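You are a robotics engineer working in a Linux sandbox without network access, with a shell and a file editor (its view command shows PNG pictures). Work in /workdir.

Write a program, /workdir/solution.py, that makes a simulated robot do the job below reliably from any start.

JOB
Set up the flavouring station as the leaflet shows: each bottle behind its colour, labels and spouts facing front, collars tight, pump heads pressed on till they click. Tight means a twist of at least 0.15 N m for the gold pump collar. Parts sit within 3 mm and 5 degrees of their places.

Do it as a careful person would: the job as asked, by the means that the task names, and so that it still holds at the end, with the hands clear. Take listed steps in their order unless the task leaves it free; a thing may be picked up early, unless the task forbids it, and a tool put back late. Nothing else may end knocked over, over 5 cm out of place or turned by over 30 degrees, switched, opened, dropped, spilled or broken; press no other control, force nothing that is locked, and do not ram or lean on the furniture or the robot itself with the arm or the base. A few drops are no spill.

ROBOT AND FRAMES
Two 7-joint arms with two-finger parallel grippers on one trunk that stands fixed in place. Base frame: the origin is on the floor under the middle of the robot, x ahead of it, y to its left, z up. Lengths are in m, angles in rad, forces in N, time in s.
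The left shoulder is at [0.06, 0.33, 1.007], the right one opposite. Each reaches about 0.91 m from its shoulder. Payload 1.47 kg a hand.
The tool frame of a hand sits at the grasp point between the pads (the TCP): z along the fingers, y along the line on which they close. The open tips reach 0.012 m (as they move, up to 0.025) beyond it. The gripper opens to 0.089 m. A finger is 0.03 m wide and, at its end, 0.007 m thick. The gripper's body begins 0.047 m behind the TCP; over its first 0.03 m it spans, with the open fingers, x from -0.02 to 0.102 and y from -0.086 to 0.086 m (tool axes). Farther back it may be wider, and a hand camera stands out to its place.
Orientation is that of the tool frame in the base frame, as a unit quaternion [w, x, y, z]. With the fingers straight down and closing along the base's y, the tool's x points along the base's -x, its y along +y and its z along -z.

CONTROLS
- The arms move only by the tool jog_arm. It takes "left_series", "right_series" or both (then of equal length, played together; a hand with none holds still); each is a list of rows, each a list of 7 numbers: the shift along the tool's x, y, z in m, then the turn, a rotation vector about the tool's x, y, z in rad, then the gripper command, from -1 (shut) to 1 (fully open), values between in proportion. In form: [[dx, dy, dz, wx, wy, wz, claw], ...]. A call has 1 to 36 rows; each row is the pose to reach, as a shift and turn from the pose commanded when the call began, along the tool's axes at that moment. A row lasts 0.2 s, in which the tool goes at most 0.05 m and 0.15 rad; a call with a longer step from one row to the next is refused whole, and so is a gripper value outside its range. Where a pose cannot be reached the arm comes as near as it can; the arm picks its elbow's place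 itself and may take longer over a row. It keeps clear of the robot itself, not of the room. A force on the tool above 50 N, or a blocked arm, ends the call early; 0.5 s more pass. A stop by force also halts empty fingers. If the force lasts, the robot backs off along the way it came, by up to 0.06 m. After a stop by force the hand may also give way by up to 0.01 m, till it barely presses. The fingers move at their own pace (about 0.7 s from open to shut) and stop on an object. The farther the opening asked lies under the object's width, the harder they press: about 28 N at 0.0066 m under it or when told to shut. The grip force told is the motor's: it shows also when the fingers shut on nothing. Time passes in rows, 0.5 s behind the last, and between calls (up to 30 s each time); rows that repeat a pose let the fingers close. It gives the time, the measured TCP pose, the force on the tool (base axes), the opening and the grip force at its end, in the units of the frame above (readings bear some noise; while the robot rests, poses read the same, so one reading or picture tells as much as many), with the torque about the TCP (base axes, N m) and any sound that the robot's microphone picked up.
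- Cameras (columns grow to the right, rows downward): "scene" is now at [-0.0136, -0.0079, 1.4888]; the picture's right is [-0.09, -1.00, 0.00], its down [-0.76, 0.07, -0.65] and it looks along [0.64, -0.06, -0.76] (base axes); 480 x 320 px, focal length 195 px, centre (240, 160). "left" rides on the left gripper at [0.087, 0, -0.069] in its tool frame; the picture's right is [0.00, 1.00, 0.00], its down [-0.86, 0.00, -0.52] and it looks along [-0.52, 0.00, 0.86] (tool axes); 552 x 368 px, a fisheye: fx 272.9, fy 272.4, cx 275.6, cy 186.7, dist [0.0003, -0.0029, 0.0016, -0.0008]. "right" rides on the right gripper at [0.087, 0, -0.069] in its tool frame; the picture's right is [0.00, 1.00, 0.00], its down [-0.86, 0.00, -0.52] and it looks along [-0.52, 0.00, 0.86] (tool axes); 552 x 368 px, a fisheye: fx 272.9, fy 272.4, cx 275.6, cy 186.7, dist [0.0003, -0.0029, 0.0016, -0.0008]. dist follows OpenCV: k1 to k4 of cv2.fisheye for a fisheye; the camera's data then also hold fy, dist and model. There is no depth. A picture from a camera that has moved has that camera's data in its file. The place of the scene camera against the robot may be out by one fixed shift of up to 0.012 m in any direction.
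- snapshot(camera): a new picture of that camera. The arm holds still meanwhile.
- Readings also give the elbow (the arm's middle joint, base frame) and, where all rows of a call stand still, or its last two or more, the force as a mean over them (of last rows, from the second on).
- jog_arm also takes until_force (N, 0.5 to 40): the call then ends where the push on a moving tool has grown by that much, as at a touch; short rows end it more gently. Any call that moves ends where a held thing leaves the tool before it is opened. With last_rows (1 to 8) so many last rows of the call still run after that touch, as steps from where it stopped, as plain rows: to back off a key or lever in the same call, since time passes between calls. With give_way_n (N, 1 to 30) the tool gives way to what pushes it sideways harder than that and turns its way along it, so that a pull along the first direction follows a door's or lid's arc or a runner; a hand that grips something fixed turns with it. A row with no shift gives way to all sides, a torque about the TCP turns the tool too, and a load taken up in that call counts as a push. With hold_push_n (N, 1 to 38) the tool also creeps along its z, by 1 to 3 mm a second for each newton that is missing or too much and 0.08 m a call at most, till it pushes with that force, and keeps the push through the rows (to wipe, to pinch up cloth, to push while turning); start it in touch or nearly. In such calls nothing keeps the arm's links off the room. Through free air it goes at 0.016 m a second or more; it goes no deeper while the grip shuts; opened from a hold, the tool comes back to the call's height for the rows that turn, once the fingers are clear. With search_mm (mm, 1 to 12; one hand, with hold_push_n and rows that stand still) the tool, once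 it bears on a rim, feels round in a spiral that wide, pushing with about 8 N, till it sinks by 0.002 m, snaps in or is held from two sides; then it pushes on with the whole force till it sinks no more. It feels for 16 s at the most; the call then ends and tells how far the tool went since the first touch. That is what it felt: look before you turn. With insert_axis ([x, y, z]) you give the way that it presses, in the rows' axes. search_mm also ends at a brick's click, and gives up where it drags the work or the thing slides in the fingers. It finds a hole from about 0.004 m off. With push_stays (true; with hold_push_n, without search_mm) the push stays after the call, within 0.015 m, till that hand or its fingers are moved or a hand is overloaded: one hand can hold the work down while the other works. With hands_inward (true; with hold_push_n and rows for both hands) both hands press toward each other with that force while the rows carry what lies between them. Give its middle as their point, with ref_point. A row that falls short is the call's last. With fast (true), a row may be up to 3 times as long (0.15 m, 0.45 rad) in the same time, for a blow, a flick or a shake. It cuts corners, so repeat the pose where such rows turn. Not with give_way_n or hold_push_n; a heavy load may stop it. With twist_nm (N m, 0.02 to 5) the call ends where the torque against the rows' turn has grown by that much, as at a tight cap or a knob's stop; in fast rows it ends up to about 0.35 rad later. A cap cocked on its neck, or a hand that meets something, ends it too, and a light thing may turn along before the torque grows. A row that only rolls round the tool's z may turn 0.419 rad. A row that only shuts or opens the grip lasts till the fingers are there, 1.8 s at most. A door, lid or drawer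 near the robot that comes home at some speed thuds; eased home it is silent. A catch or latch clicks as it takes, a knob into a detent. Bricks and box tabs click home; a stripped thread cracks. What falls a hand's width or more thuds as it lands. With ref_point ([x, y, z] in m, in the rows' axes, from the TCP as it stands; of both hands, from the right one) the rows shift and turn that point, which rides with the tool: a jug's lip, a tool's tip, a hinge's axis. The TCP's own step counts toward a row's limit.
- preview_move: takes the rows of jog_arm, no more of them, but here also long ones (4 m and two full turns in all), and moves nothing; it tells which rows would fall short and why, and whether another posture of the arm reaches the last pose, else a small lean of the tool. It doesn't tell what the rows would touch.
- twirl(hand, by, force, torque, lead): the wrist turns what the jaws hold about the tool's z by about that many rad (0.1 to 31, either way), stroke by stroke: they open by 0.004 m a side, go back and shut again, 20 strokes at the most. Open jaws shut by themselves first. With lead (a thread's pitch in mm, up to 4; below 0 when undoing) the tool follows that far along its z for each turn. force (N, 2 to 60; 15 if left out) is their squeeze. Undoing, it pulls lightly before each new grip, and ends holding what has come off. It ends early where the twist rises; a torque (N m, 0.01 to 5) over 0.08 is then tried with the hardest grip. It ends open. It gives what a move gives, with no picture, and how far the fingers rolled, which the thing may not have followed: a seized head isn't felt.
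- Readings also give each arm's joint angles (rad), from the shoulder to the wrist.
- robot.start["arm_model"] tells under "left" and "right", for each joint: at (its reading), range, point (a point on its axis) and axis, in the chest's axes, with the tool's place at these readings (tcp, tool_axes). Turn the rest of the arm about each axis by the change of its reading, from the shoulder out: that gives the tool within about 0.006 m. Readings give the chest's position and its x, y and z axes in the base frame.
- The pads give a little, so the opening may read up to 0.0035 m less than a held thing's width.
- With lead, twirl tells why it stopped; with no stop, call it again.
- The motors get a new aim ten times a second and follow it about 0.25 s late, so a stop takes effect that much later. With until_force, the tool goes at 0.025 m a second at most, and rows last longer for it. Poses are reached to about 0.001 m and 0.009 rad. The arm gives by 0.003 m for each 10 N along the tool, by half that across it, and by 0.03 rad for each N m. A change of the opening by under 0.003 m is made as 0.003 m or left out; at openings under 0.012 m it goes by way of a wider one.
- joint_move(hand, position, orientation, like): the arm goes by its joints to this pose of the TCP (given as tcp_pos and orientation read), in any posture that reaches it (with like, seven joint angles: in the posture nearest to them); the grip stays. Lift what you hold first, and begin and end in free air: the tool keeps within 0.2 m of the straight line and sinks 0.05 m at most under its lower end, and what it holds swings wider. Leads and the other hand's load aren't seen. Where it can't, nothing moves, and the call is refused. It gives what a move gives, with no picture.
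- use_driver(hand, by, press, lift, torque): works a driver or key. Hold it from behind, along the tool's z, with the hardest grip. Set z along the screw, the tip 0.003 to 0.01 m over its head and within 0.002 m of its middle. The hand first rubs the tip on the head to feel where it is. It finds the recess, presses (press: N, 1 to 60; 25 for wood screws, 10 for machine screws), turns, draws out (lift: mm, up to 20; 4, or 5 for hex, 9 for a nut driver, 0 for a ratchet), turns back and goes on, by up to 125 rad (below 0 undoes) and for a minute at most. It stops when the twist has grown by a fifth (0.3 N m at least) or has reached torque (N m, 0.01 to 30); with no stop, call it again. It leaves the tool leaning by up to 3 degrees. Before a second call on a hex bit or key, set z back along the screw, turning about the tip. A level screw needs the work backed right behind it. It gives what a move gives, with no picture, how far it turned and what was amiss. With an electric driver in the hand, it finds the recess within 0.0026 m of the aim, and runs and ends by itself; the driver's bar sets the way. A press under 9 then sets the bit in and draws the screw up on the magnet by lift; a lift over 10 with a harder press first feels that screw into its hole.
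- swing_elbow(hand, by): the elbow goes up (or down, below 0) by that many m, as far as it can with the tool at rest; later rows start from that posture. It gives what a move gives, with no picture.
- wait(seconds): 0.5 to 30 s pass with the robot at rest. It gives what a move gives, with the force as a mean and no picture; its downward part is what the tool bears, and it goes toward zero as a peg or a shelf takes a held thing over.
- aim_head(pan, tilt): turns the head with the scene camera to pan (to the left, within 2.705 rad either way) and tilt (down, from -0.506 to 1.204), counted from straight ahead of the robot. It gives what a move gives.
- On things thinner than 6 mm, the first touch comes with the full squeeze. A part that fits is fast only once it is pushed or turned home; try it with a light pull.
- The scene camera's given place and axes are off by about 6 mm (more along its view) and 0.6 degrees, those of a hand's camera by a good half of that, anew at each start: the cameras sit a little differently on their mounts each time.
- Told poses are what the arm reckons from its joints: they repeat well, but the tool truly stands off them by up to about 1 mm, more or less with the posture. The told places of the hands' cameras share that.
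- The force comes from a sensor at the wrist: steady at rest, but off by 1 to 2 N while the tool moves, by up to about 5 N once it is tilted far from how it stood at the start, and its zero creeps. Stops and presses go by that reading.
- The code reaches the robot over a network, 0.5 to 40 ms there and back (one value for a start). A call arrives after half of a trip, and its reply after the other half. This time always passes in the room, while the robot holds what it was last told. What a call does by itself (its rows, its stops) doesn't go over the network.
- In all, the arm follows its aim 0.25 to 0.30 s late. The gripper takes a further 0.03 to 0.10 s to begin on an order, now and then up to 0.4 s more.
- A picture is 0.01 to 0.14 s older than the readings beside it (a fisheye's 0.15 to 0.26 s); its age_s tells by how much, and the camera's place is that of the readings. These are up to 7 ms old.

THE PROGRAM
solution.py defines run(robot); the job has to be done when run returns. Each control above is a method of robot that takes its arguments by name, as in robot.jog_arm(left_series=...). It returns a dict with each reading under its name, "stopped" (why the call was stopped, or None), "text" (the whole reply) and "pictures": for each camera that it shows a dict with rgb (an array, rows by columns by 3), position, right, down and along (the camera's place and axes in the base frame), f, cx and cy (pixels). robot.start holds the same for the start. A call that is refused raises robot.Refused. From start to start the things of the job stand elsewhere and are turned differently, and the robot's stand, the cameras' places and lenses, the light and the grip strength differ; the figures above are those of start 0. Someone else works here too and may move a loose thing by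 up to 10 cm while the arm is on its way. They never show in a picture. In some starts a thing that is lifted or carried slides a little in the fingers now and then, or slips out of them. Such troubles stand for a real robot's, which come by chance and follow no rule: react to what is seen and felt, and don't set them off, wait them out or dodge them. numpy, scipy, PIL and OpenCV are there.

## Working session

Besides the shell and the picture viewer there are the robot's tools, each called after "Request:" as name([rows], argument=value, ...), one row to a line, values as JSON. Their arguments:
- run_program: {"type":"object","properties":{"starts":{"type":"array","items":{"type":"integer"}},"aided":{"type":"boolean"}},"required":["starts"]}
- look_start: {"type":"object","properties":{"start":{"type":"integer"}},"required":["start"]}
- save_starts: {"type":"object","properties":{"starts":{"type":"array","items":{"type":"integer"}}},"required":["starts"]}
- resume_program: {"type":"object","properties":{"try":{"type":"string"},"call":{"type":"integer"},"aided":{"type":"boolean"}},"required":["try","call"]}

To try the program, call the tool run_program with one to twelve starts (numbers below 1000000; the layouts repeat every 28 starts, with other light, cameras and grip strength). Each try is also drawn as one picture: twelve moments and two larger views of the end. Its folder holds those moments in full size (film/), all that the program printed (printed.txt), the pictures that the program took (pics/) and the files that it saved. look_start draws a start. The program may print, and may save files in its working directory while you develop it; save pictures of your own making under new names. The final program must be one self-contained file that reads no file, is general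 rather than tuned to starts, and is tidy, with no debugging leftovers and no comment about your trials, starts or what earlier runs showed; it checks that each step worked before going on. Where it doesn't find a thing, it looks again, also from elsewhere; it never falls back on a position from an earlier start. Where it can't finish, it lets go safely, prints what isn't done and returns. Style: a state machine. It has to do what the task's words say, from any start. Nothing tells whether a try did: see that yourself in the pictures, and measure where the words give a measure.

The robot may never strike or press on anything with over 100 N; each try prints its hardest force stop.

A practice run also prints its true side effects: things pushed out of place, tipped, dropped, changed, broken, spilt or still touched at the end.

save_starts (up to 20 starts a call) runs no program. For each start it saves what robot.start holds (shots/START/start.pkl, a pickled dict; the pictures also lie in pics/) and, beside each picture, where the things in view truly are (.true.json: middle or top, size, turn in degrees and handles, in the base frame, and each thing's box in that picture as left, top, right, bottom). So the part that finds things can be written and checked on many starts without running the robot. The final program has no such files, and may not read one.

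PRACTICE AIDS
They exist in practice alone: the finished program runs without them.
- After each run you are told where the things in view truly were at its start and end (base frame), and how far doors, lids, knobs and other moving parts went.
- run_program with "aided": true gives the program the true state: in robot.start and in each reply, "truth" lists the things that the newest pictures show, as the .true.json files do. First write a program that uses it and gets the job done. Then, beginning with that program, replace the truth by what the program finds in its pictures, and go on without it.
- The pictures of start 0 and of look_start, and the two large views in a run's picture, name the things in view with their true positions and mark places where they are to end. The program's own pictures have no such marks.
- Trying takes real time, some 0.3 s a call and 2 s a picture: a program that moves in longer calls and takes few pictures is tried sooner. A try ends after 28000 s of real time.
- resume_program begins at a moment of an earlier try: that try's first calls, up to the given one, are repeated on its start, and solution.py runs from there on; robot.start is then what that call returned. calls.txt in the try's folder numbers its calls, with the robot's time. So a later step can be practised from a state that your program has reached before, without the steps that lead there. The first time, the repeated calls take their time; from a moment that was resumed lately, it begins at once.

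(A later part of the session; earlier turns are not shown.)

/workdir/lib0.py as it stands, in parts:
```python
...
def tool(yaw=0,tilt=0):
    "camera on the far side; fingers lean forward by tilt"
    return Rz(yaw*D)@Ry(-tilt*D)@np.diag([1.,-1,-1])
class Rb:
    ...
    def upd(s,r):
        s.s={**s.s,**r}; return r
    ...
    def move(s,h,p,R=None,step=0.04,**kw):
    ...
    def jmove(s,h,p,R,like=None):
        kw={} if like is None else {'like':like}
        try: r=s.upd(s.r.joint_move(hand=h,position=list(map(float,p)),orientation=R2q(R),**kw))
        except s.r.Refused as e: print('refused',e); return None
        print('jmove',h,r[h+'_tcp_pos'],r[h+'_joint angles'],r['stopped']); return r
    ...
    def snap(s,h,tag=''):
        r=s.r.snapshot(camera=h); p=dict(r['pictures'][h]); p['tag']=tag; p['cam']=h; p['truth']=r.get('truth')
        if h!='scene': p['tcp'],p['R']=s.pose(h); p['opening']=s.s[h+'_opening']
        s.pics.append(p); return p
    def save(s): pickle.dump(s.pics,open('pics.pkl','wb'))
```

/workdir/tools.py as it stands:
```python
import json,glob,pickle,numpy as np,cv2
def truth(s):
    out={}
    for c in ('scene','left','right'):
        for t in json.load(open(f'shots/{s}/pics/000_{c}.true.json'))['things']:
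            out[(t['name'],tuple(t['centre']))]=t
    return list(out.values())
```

```bash
cd /workdir; ls -R runs/004_start0 | head -80; head -40 runs/004_start0/printed.txt; cat runs/004_start0/calls.txt | head; cat >> tools.py <<'E'
def up(im,f=3): return cv2.resize(im,None,fx=f,fy=f,interpolation=cv2.INTER_CUBIC)
def bgr(p): return np.ascontiguousarray(p['rgb'][:,:,::-1])
def load(run): return pickle.load(open(glob.glob(f'runs/{run}*/**/pics.pkl',recursive=True)[0],'rb'))
def grid(ims,n):
    h=max(i.shape[0] for i in ims); w=max(i.shape[1] for i in ims)
    ims=[cv2.copyMakeBorder(i,0,h-i.shape[0],0,w-i.shape[1],0) for i in ims]
    while len(ims)%n: ims.append(np.zeros_like(ims[0]))
    return np.vstack([np.hstack(ims[i:i+n]) for i in range(0,len(ims),n)])
E
python3 -c "
from tools import *
P=load('004')
print(len(P))
cv2.imwrite('v/a.png',grid([up(bgr(p),1.8) for p in P[:4]],2))
cv2.imwrite('v/b.png',grid([up(bgr(p),1.8) for p in P[4:]],2))
"
```

```text
runs/004_start0:
calls.txt
film
film.png
pics
pics.pkl
printed.txt
solution.py

runs/004_start0/film:
00_0s.png
01_5s.png
02_5s.png
03_12s.png
04_12s.png
05_18s.png
06_18s.png
07_24s.png
08_24s.png
09_30s.png
10_30s.png
11_35s.png

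runs/004_start0/pics:
000_left.json
000_left.png
000_right.json
000_right.png
000_scene.json
000_scene.png
007_right.json
007_right.png
008_right.json
008_right.png
010_right.json
010_right.png
012_right.json
012_right.png
014_right.json
014_right.png
017_right.json
017_right.png
022_right.json
022_right.png
024_right.json
024_right.png
028_left.json
028_left.png
030_left.json
030_left.png
032_left.json
032_left.png
<class 'list'>
move left -> [0.3999 0.2999 1.0797] err [-0.1 -0.1 -0.3] 0.2deg F [-0.2, 0.2, 0.2] T [-0.04, -0.04, -0.01] op 0.0888 stop None snd None
clock: 1.2
left_tcp_pos: [0.3999, 0.2999, 1.0797]
left_orientation: [0.0, 0.0, 1.0, -0.002]
left_wrist_force: [-0.2, 0.2, 0.2]
left_ft_torque: [-0.04, -0.04, -0.01]
left_opening: 0.0888
left_grasp_force: 0.2
left_joint angles: [0.579, -0.508, -0.372, 2.157, -0.176, 1.464, -2.873]
left_elbow: [-0.0129, 0.4009, 1.287]
right_tcp_pos: [0.3571, -0.1605, 1.1141]
right_orientation: [0.0, 0.0, 1.0, 0.0]
right_wrist_force: [-0.1, 0.2, 0.2]
right_ft_torque: [-0.03, -0.02, 0.0]
right_opening: 0.0888
right_grasp_force: 0.0
right_joint angles: [1.112, -0.504, -0.428, 2.04, -0.202, 1.566, -2.409]
right_elbow: [0.0353, -0.4291, 1.287]
left joints allow a turn about the tool's z of: [1.396, -6.283]
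chest position: [-0.0, -0.0001, 1.0071]
chest axes: [[1.0, 0.0001, 0.0], [-0.0001, 1.0, 0.0001], [0.0, -0.0001, 1.0]]
head pan, tilt: [-0.089, 0.869]
dict_keys(['stopped', 'text', 'clock', 'left_tcp_pos', 'left_orientation', 'left_wrist_force', 'left_ft_torque', 'left_opening', 'left_grasp_force', 'left_joint angles', 'left_elbow', 'right_tcp_pos', 'right_orientation', 'right_wrist_force', 'right_ft_torque', 'right_opening', 'right_grasp_force', 'right_joint angles', 'right_elbow', "left joints allow a turn about the tool's z of", 'chest position', 'chest axes', 'head pan, tilt', 'truth', 'pictures'])
dict_keys([])
jmove left [0.4203, 0.3003, 1.0801] [0.087, -0.394, -0.002, 2.105, -0.003, 1.433, 0.084] None
jmove right [0.4001, -0.1997, 1.0799] [0.227, -0.661, 0.168, 2.396, -0.028, 1.077, 0.387] None
move right -> [ 0.5802 -0.0998  1.0003] err [0.2 0.2 0.3] 0.4deg F [-0.5, -0.2, -0.3] T [0.04, -0.1, 0.01] op 0.0888 stop None snd None
taken dict_keys(['stopped', 'text', 'taken', 'truth', 'pictures'])
move right -> [ 0.6999 -0.1799  0.981 ] err [-0.1  0.1  1. ] 0.1deg F [-0.7, 0.3, -0.7] T [0.03, -0.16, -0.07] op 0.0888 stop None snd None
move right -> [ 0.6997 -0.0209  0.9797] err [-0.3 -0.9 -0.3] 0.1deg F [0.1, 0.4, -0.3] T [0.03, -0.08, -0.07] op 0.0888 stop None snd None
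move right -> [ 0.6602 -0.1     0.8997] err [ 0.2  0.  -0.3] 0.1deg F [-0.1, -0.1, -0.8] T [0.04, -0.15, -0.01] op 0.0888 stop None snd None
move right -> [ 0.6006 -0.0989  0.8797] err [ 0.6  1.1 -0.3] 0.3deg F [-0.2, 0.2, -0.4] T [0.0, -0.07, -0.03] op 0.0888 stop None snd None
move right -> [ 0.5499 -0.1     0.949 ] err [-0.1  0.  -1. ] 0.2deg F [-0.4, 0.1, -0.5] T [0.0, -0.1, -0.03] op 0.0888 stop None snd None
move right -> [ 0.4493 -0.3994  0.9522] err [-0.7  0.6  2.2] 0.4deg F [-0.2, -0.1, 0.1] T [0.02, -0.02, -0.02] op 0.0888 stop None snd None
move right -> [ 0.461  -0.4017  0.8408] err [ 1.  -1.7  0.8] 0.5deg F [-0.4, 0.3, -0.3] T [-0.03, -0.08, -0.05] op 0.0888 stop None snd None
move right -> [ 0.5583 -0.4002  0.8405] err [-11.7  -0.2   0.5] 5.4deg F [-0.4, 0.1, -0.2] T [0.03, -0.08, -0.03] op 0.0888 stop None snd None
move right -> [ 0.4486 -0.3993  0.9491] err [-1.4  0.7 -0.9] 0.4deg F [-0.4, 0.5, -0.5] T [-0.05, -0.08, -0.05] op 0.0888 stop None snd None
move left -> [0.4799 0.2091 0.8402] err [-0.1 -0.9  0.2] 0.5deg F [-0.1, 0.2, 0.0] T [-0.06, -0.04, -0.02] op 0.0888 stop None snd None
move left -> [0.5302 0.211  0.8497] err [ 0.2  1.  -0.3] 0.6deg F [-0.4, 0.0, 0.1] T [-0.1, -0.08, -0.03] op 0.0888 stop None snd None
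1 1.2 s jog_arm
2 5.3 s joint_move
3 9.2 s joint_move
4 11.6 s jog_arm
5 11.6 s snapshot
6 11.6 s snapshot
7 13.0 s jog_arm
8 13.1 s snapshot
9 14.4 s jog_arm
10 14.5 s snapshot
10
```

View /workdir/v/a.png

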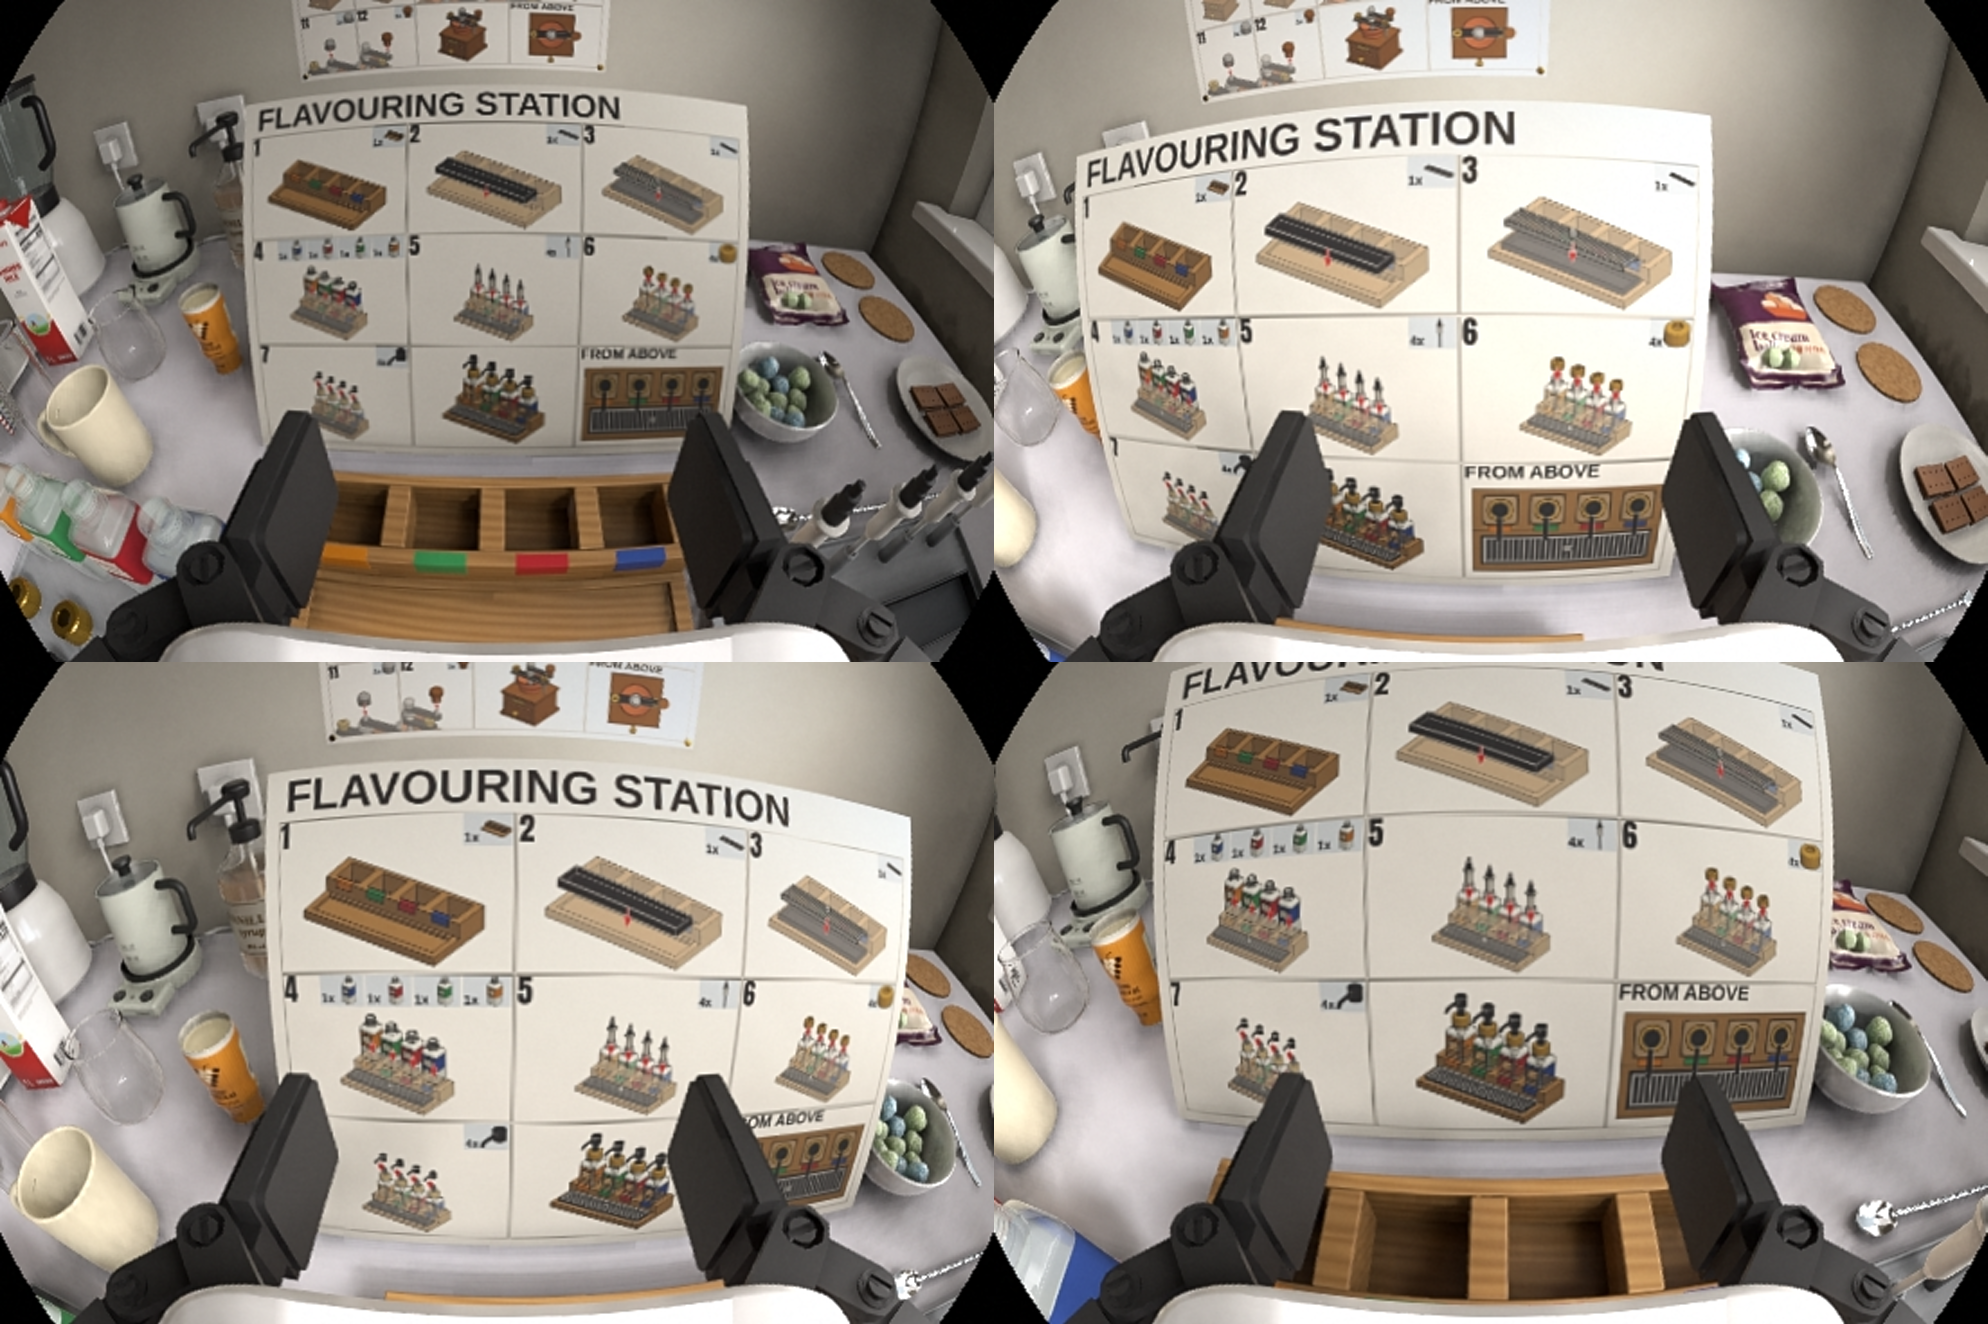

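View /workdir/v/b.png

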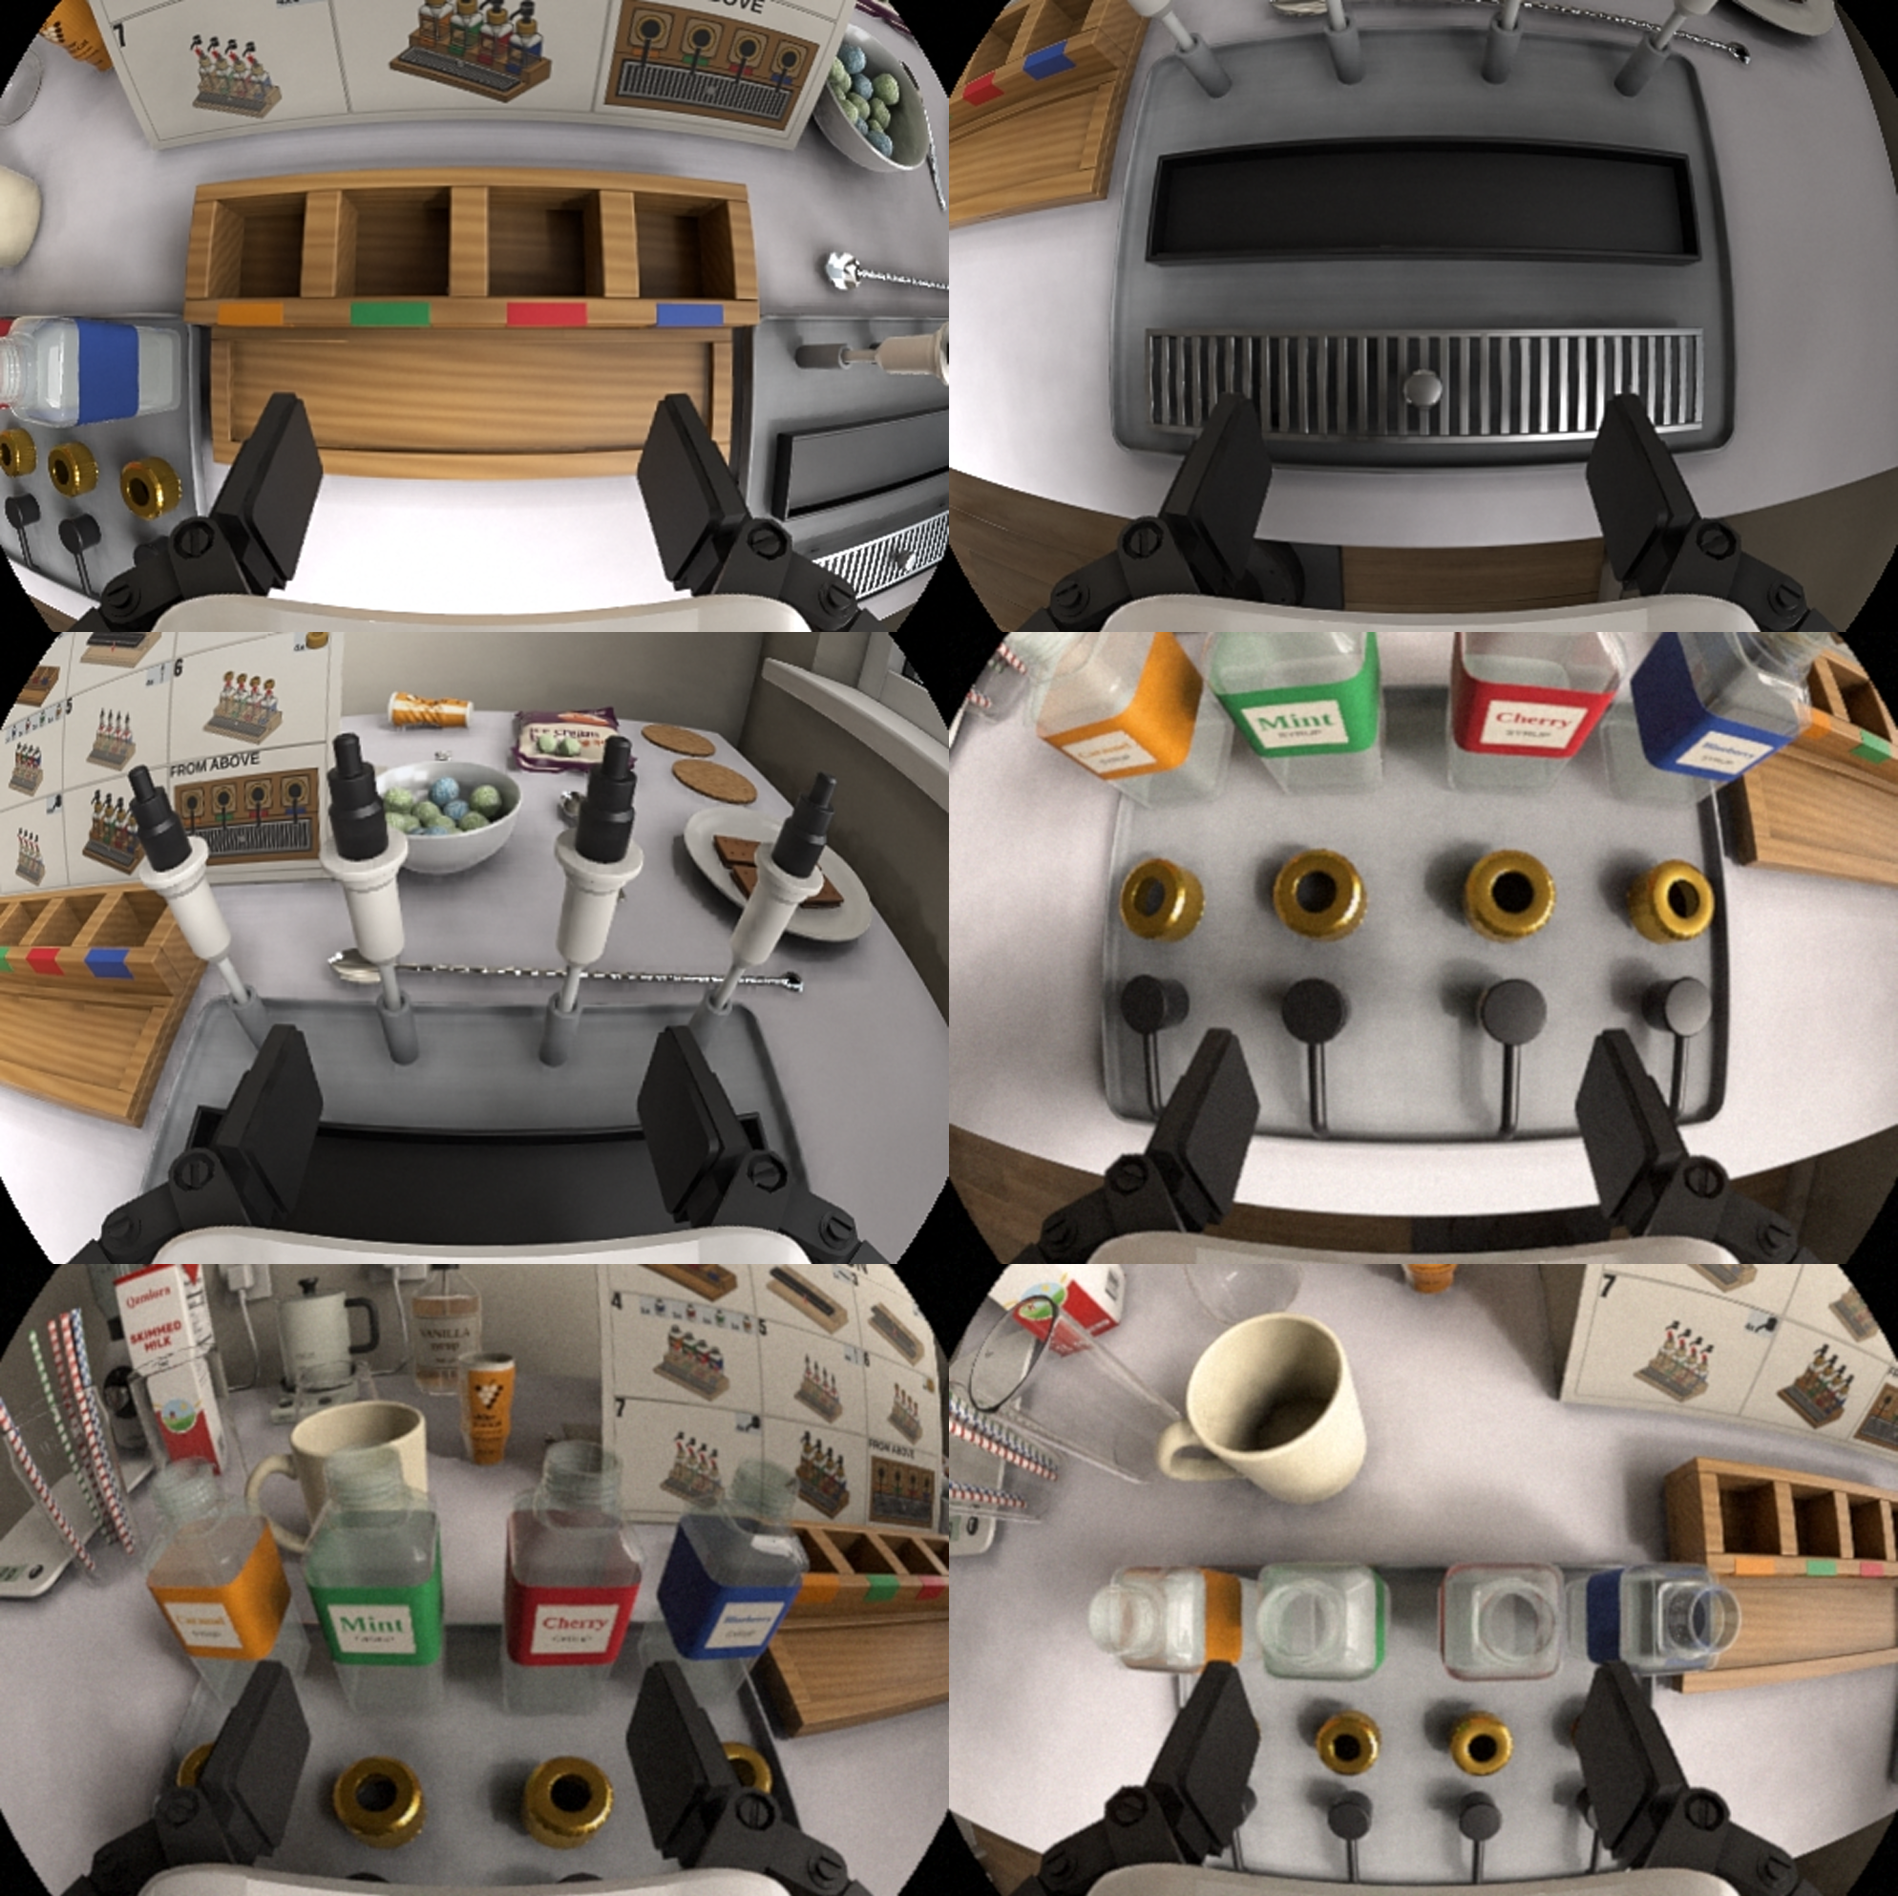

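```bash
cd /workdir; cat >> tools.py <<'E'
def proj(p,X):
    Rc=np.array([p['right'],p['down'],p['along']]); c=(np.asarray(X,float)-p['position'])@Rc.T
    if p.get('model')=='fisheye':
        r=np.hypot(c[...,0],c[...,1])+1e-12; t=np.arctan2(r,c[...,2]); k=p['dist']; t2=t*t
        td=t*(1+t2*(k[0]+t2*(k[1]+t2*(k[2]+t2*k[3]))))
        return np.stack([p['cx']+p['f']*td*c[...,0]/r,p['cy']+p['fy']*td*c[...,1]/r],-1)
    return np.stack([p['cx']+p['f']*c[...,0]/c[...,2],p['cy']+p['f']*c[...,1]/c[...,2]],-1)
def ortho(p,O,U,V,ur,vr,s=4,gamma=1,tick=10):
    "plane O+u*U+v*V; ur, vr in mm; u right, v up"
    u=np.arange(ur[0],ur[1],1/s); v=np.arange(vr[1],vr[0],-1/s)
    X=np.array(O)+1e-3*(u[None,:,None]*np.array(U)+v[:,None,None]*np.array(V))
    q=proj(p,X).astype(np.float32); im=cv2.remap(bgr(p),q[...,0],q[...,1],cv2.INTER_CUBIC)
    if gamma!=1: im=(255*(im/255.)**gamma).astype(np.uint8)
    for a in range(int(np.ceil(ur[0]/tick))*tick,ur[1],tick):
        x=int(round((a-ur[0])*s)); cv2.line(im,(x,0),(x,8),(0,255,255)); 
        if a%(2*tick)==0: cv2.putText(im,str(a),(x-8,20),0,0.4,(0,255,255))
        for b in range(int(np.ceil(vr[0]/tick))*tick,vr[1],tick):
            y=int(round((vr[1]-b)*s)); cv2.circle(im,(x,y),1,(0,255,255),-1)
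    for b in range(int(np.ceil(vr[0]/tick))*tick,vr[1],tick):
        y=int(round((vr[1]-b)*s)); cv2.putText(im,str(b),(2,y+4),0,0.4,(0,255,255))
    return im
E
python3 -c "
from tools import *
P=load('004')
print(P[4]['truth'][:2]); print([t['name'] for t in P[7]['truth']])
for p in P[3:6]:
  print(p['R'].T@(p['position']-p['tcp']), (np.array([p['right'],p['down'],p['along']])@p['R']).round(4))
a=ortho(P[4],[0.64,-0.095,0.796],[0,-1,0],[1,0,0],(-150,150),(-10,85),5)
b=ortho(P[4],[0.64,-0.095,0.764],[0,-1,0],[1,0,0],(-150,150),(-85,20),5)
c=ortho(P[5],[0.555,-0.4,0.77],[0,-1,0],[1,0,0],(-150,150),(-110,40),5,0.6)
cv2.imwrite('v/a.png',np.vstack([a,b,c]))
"
```

```text
[{'name': 'oak syrup stand', 'centre': [0.64, -0.095, 0.773], 'size': [0.276, 0.144, 0.046], 'yaw': -90.0, 'tilt': 0, 'foot_top_z': [0.75, 0.796]}, {'name': 'square caramel bottle', 'centre': [0.617, 0.324, 0.816], 'size': [0.048, 0.048, 0.124], 'yaw': -90.0, 'tilt': 0, 'foot_top_z': [0.754, 0.878]}]
['oak syrup stand', 'square caramel bottle', 'square mint bottle', 'square cherry bottle', 'square blueberry bottle', 'dip tube pump', 'dip tube pump', 'dip tube pump', 'dip tube pump', 'black drip pan', 'steel drip grate', 'gold pump collar', 'gold pump collar', 'gold pump collar', 'gold pump collar', 'black pump head']
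[ 0.08714866  0.00034393 -0.06965446] [[ 5.000e-04  1.000e+00  7.000e-04]
 [-8.557e-01  8.000e-04 -5.176e-01]
 [-5.176e-01 -3.000e-04  8.557e-01]]
[ 8.66455542e-02  7.72869315e-05 -7.00179403e-02] [[ 1.000e-03  1.000e+00 -0.000e+00]
 [-8.559e-01  8.000e-04 -5.171e-01]
 [-5.171e-01  7.000e-04  8.559e-01]]
[ 0.08648464  0.00028971 -0.0701498 ] [[ 2.600e-03  1.000e+00  5.000e-04]
 [-8.562e-01  2.400e-03 -5.168e-01]
 [-5.168e-01  9.000e-04  8.562e-01]]
```

View /workdir/v/a.png

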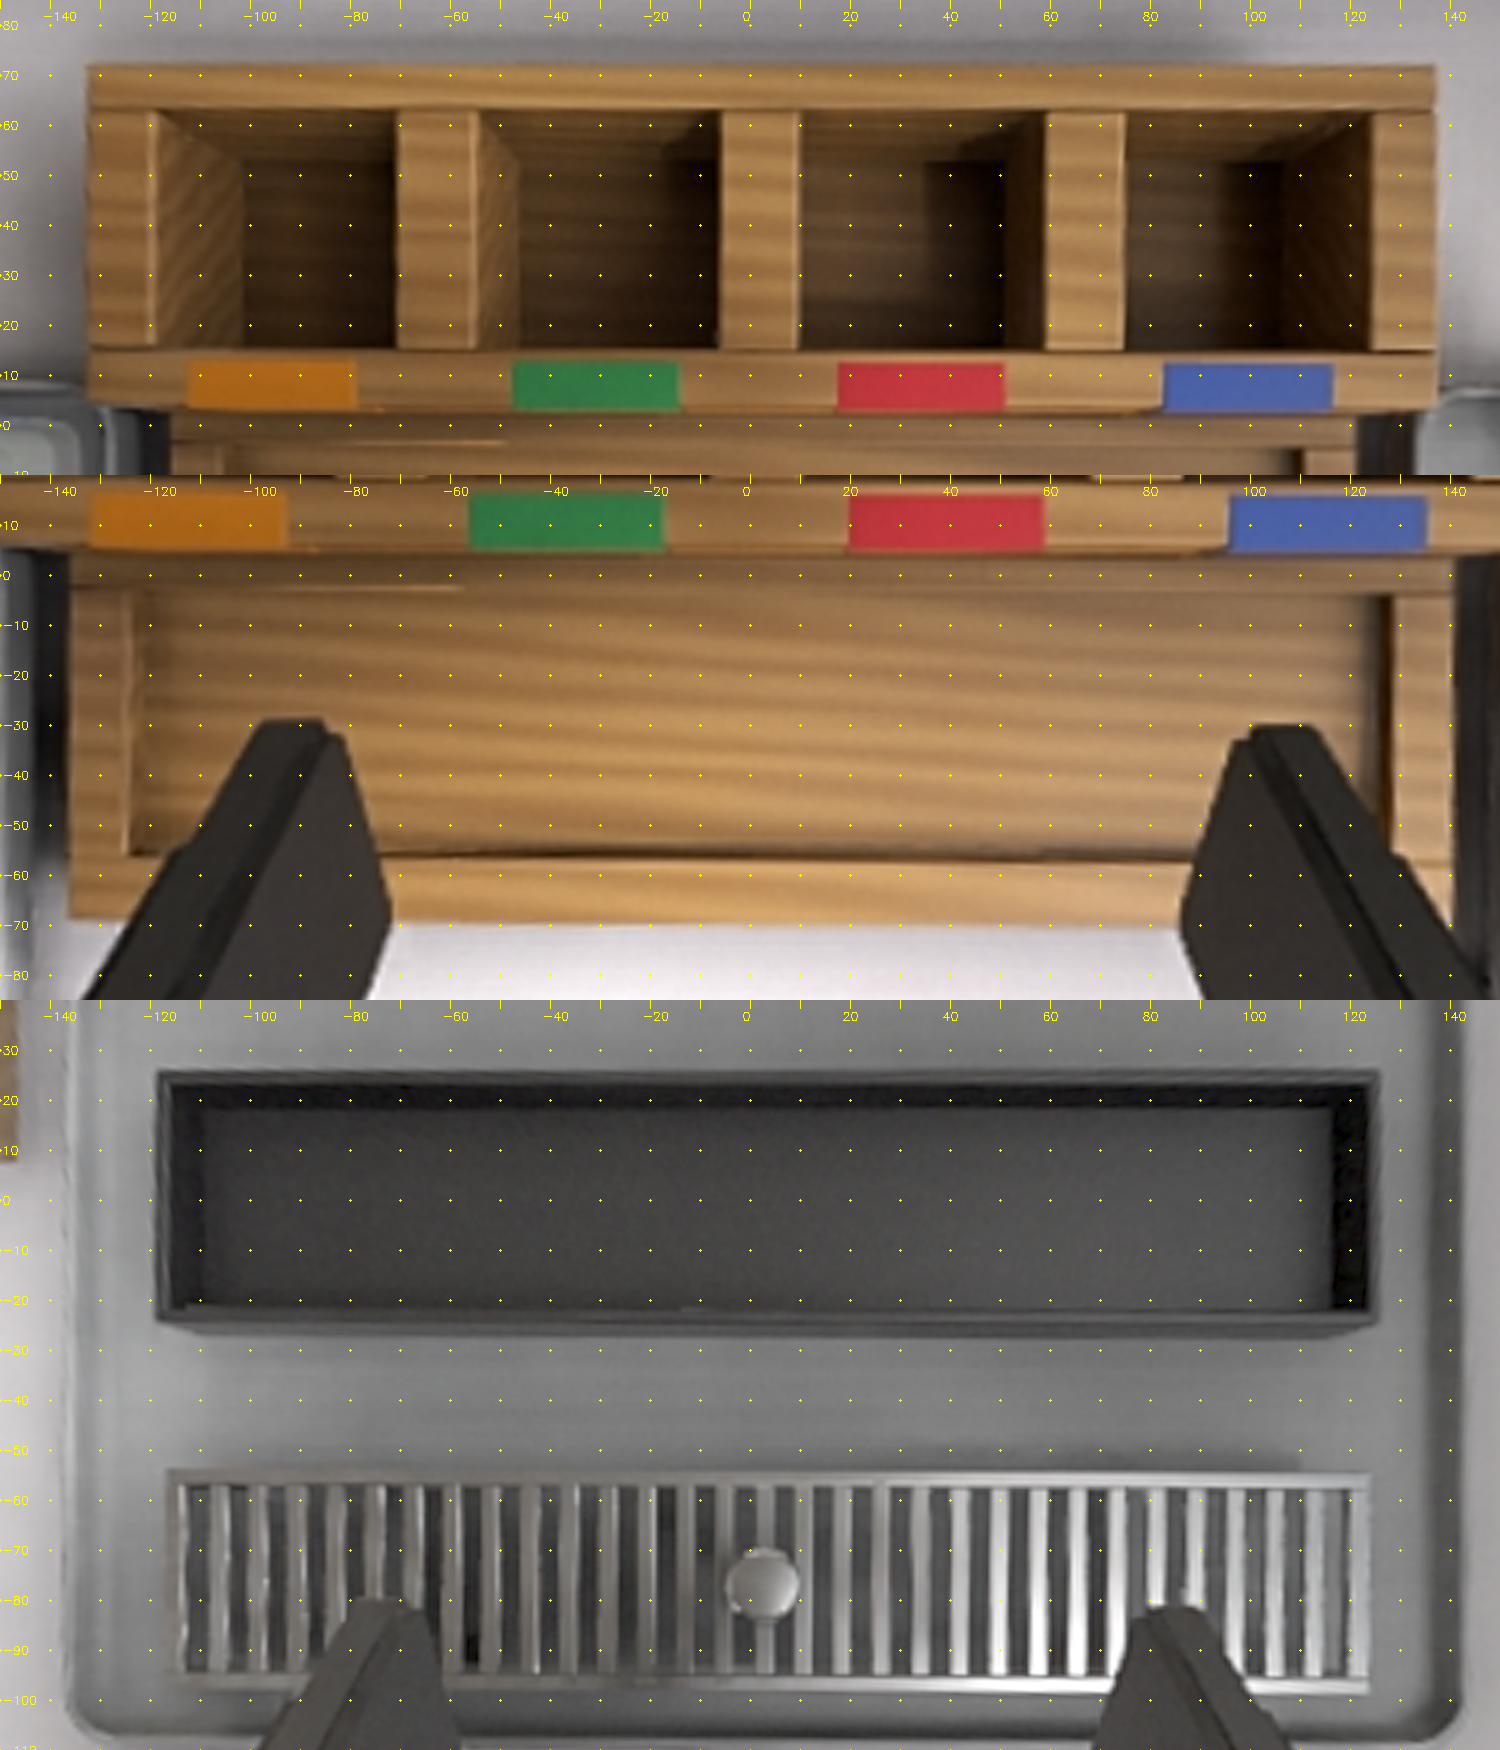

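```bash
cd /workdir; cat > exp1.py <<'E'
def run(robot):
    b=Rb(robot)
    def look(h,p,R,tag):
        b.move(h,p,R); b.upd(robot.wait(seconds=0.5)); b.snap(h,tag)
    b.jmove('left',[0.42,0.30,1.08],tool(0,0),like=[0,-0.3,0,2.0,0,1.3,0])
    b.jmove('right',[0.40,-0.20,1.08],tool(0,20),like=[0,-0.3,0,2.0,0,1.3,0])
    b.move('right',[0.52,-0.365,0.90],tool(0,60))
    look('right',[0.60,-0.365,0.84],tool(0,72),'pumps')
    look('right',[0.57,-0.365,0.83],tool(0,65),'pumps')
    b.move('right',[0.55,-0.365,0.95],tool(0,35))
    b.move('right',[0.55,-0.20,0.95],tool(0,35))
    b.move('right',[0.5,-0.20,0.85],tool(-50,60))
    look('right',[0.46,-0.30,0.80],tool(-70,60),'grate')
    b.move('right',[0.45,-0.3,0.95],tool(0,35))
    b.move('left',[0.47,0.172,0.87],tool(0,35))
    look('left',[0.44,0.172,0.80],tool(0,60),'collars')
    look('left',[0.58,0.172,0.83],tool(0,75),'bottles')
    b.move('left',[0.50,0.172,0.95],tool(0,35))
    b.move('left',[0.47,0.42,0.95],tool(-80,50))
    look('left',[0.50,0.39,0.785],tool(-80,70),'heads')
    look('left',[0.47,0.42,0.95],tool(-80,50),'heads')
    b.save()
E
cat lib0.py exp1.py > solution.py
```

```text
(no output)
```

Request:
run_program(starts=[0])

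```text
start 0: the program ran to its end; ended at 44 s after 31 calls; force stops 0; side effects: none; picture: runs/005_start0/film.png
truly, at the start (base frame, m): oak syrup stand middle [0.64, -0.095, 0.773], turned -90.0 degrees; square caramel bottle middle [0.617, 0.324, 0.816], turned -90.0 degrees; square mint bottle middle [0.617, 0.248, 0.816], turned -90.0 degrees; square cherry bottle middle [0.617, 0.172, 0.816], turned -90.0 degrees; square blueberry bottle middle [0.617, 0.096, 0.816], turned -90.0 degrees; dip tube pump middle [0.625, -0.295, 0.829], turned -90.0 degrees; dip tube pump middle [0.625, -0.365, 0.829], turned -90.0 degrees; dip tube pump middle [0.625, -0.435, 0.829], turned -90.0 degrees; dip tube pump middle [0.625, -0.505, 0.829], turned -90.0 degrees; black drip pan middle [0.555, -0.4, 0.762], turned -90.0 degrees; steel drip grate middle [0.477, -0.4, 0.773], turned -90.0 degrees; gold pump collar middle [0.545, 0.324, 0.764], turned -90.0 degrees; gold pump collar middle [0.545, 0.248, 0.764], turned -90.0 degrees; gold pump collar middle [0.545, 0.172, 0.764], turned -90.0 degrees; gold pump collar middle [0.545, 0.096, 0.764], turned -90.0 degrees; black pump head middle [0.478, 0.324, 0.765], turned -90.0 degrees
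truly, at the end (base frame, m): oak syrup stand middle [0.64, -0.095, 0.773], turned -90.0 degrees; square caramel bottle middle [0.617, 0.324, 0.816], turned -90.0 degrees; square mint bottle middle [0.618, 0.249, 0.816], turned -90.0 degrees; square cherry bottle middle [0.617, 0.172, 0.816], turned -90.0 degrees; square blueberry bottle middle [0.617, 0.096, 0.816], turned -90.0 degrees; dip tube pump middle [0.625, -0.295, 0.829], turned -90.0 degrees; dip tube pump middle [0.625, -0.365, 0.829], turned -90.0 degrees; dip tube pump middle [0.625, -0.435, 0.829], turned -90.0 degrees; dip tube pump middle [0.625, -0.505, 0.829], turned -90.0 degrees; black drip pan middle [0.555, -0.4, 0.762], turned -90.0 degrees; steel drip grate middle [0.477, -0.4, 0.773], turned -90.0 degrees; gold pump collar middle [0.545, 0.324, 0.764], turned -90.0 degrees; gold pump collar middle [0.545, 0.248, 0.764], turned -90.0 degrees; gold pump collar middle [0.545, 0.172, 0.764], turned -90.0 degrees; gold pump collar middle [0.545, 0.096, 0.764], turned -90.0 degrees; black pump head middle [0.478, 0.324, 0.765], turned -90.0 degrees
jmove left [0.4196, 0.3, 1.0797] [0.087, -0.4, -0.005, 2.11, 0.002, 1.428, 0.079] None
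jmove right [0.4002, -0.1998, 1.0797] [0.227, -0.665, 0.166, 2.402, -0.026, 1.072, 0.389] None
move right -> [ 0.52   -0.3653  0.9008] err [ 0.  -0.3  0.8] 0.4deg F [0.1, 0.9, -0.6] T [-0.05, -0.08, -0.14] op 0.0888 stop None snd None
move right -> [ 0.6006 -0.3646  0.8402] err [0.6 0.4 0.2] 0.1deg F [-0.4, 0.5, -0.9] T [0.01, -0.18, -0.08] op 0.0888 stop None snd None
move right -> [ 0.5699 -0.3645  0.8299] err [-0.1  0.5 -0.1] 0.3deg F [-0.6, 0.3, -0.5] T [0.03, -0.12, -0.06] op 0.0888 stop None snd None
move right -> [ 0.5502 -0.3654  0.9502] err [ 0.2 -0.4  0.2] 0.3deg F [0.1, -0.1, -0.2] T [0.03, -0.02, 0.01] op 0.0888 stop None snd None
move right -> [ 0.5498 -0.1996  0.9499] err [-0.2  0.4 -0.1] 0.2deg F [0.3, 0.4, -0.2] T [-0.04, 0.01, -0.07] op 0.0888 stop None snd None
move right -> [ 0.4994 -0.2003  0.8507] err [-0.6 -0.3  0.7] 0.2deg F [0.4, 0.0, -0.5] T [-0.03, -0.02, -0.07] op 0.0888 stop None snd None
move right -> [ 0.4593 -0.3001  0.7992] err [-0.7 -0.1 -0.8] 0.4deg F [0.2, 0.0, -0.1] T [0.0, 0.0, -0.05] op 0.0888 stop None snd None
move right -> [ 0.4496 -0.2986  0.95  ] err [-0.4  1.4  0. ] 0.2deg F [-0.4, 0.2, -0.3] T [0.0, -0.1, -0.03] op 0.0888 stop None snd None
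move left -> [0.4695 0.1738 0.869 ] err [-0.5  1.8 -1. ] 0.7deg F [0.0, 0.0, 0.3] T [-0.03, 0.0, 0.0] op 0.0888 stop None snd None
move left -> [0.4407 0.1716 0.8002] err [ 0.7 -0.4  0.2] 0.4deg F [-0.1, -0.5, 0.1] T [-0.05, -0.07, 0.01] op 0.0888 stop None snd None
move left -> [0.5809 0.1731 0.8294] err [ 0.9  1.1 -0.6] 0.2deg F [-0.1, -0.3, 0.1] T [-0.07, -0.07, 0.0] op 0.0888 stop None snd None
move left -> [0.4999 0.1714 0.9505] err [-0.1 -0.6  0.5] 0.3deg F [0.0, 0.0, -0.1] T [-0.05, -0.04, -0.01] op 0.0888 stop None snd None
move left -> [0.4705 0.4197 0.95  ] err [ 0.5 -0.3  0. ] 0.3deg F [-0.2, 0.1, 0.5] T [0.03, -0.05, 0.01] op 0.0888 stop None snd None
move left -> [0.5009 0.3903 0.7843] err [ 0.9  0.3 -0.7] 0.1deg F [0.0, -0.5, 0.1] T [-0.01, -0.06, -0.02] op 0.0888 stop None snd None
move left -> [0.4697 0.4212 0.9489] err [-0.3  1.2 -1.1] 0.3deg F [-0.1, -0.3, -0.1] T [-0.01, -0.06, 0.01] op 0.0888 stop None snd None
```

```bash
cd /workdir; python3 -c "
from tools import *
P=load('005')
print([p['tag'] for p in P])
a=ortho(P[0],[0.625,-0.365,0.75],[0,-1,0],[0,0,1],(-25,25),(0,170),6,0.7)
a2=ortho(P[1],[0.625,-0.365,0.75],[0,-1,0],[0,0,1],(-25,25),(0,170),6,0.7)
b=ortho(P[4],[0.617,0.172,0.75],[0,-1,0],[0,0,1],(-40,40),(0,170),6)
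b2=ortho(P[4],[0.593,0.172,0.75],[0,-1,0],[0,0,1],(-40,40),(0,170),6)
cv2.imwrite('v/a.png',np.hstack([a,a2,b,b2]))
cv2.imwrite('v/b.png',grid([up(bgr(P[i])[:290,60:500],2) for i in (2,3,5,6)],2))
"
```

```text
['pumps', 'pumps', 'grate', 'collars', 'bottles', 'heads', 'heads']
```

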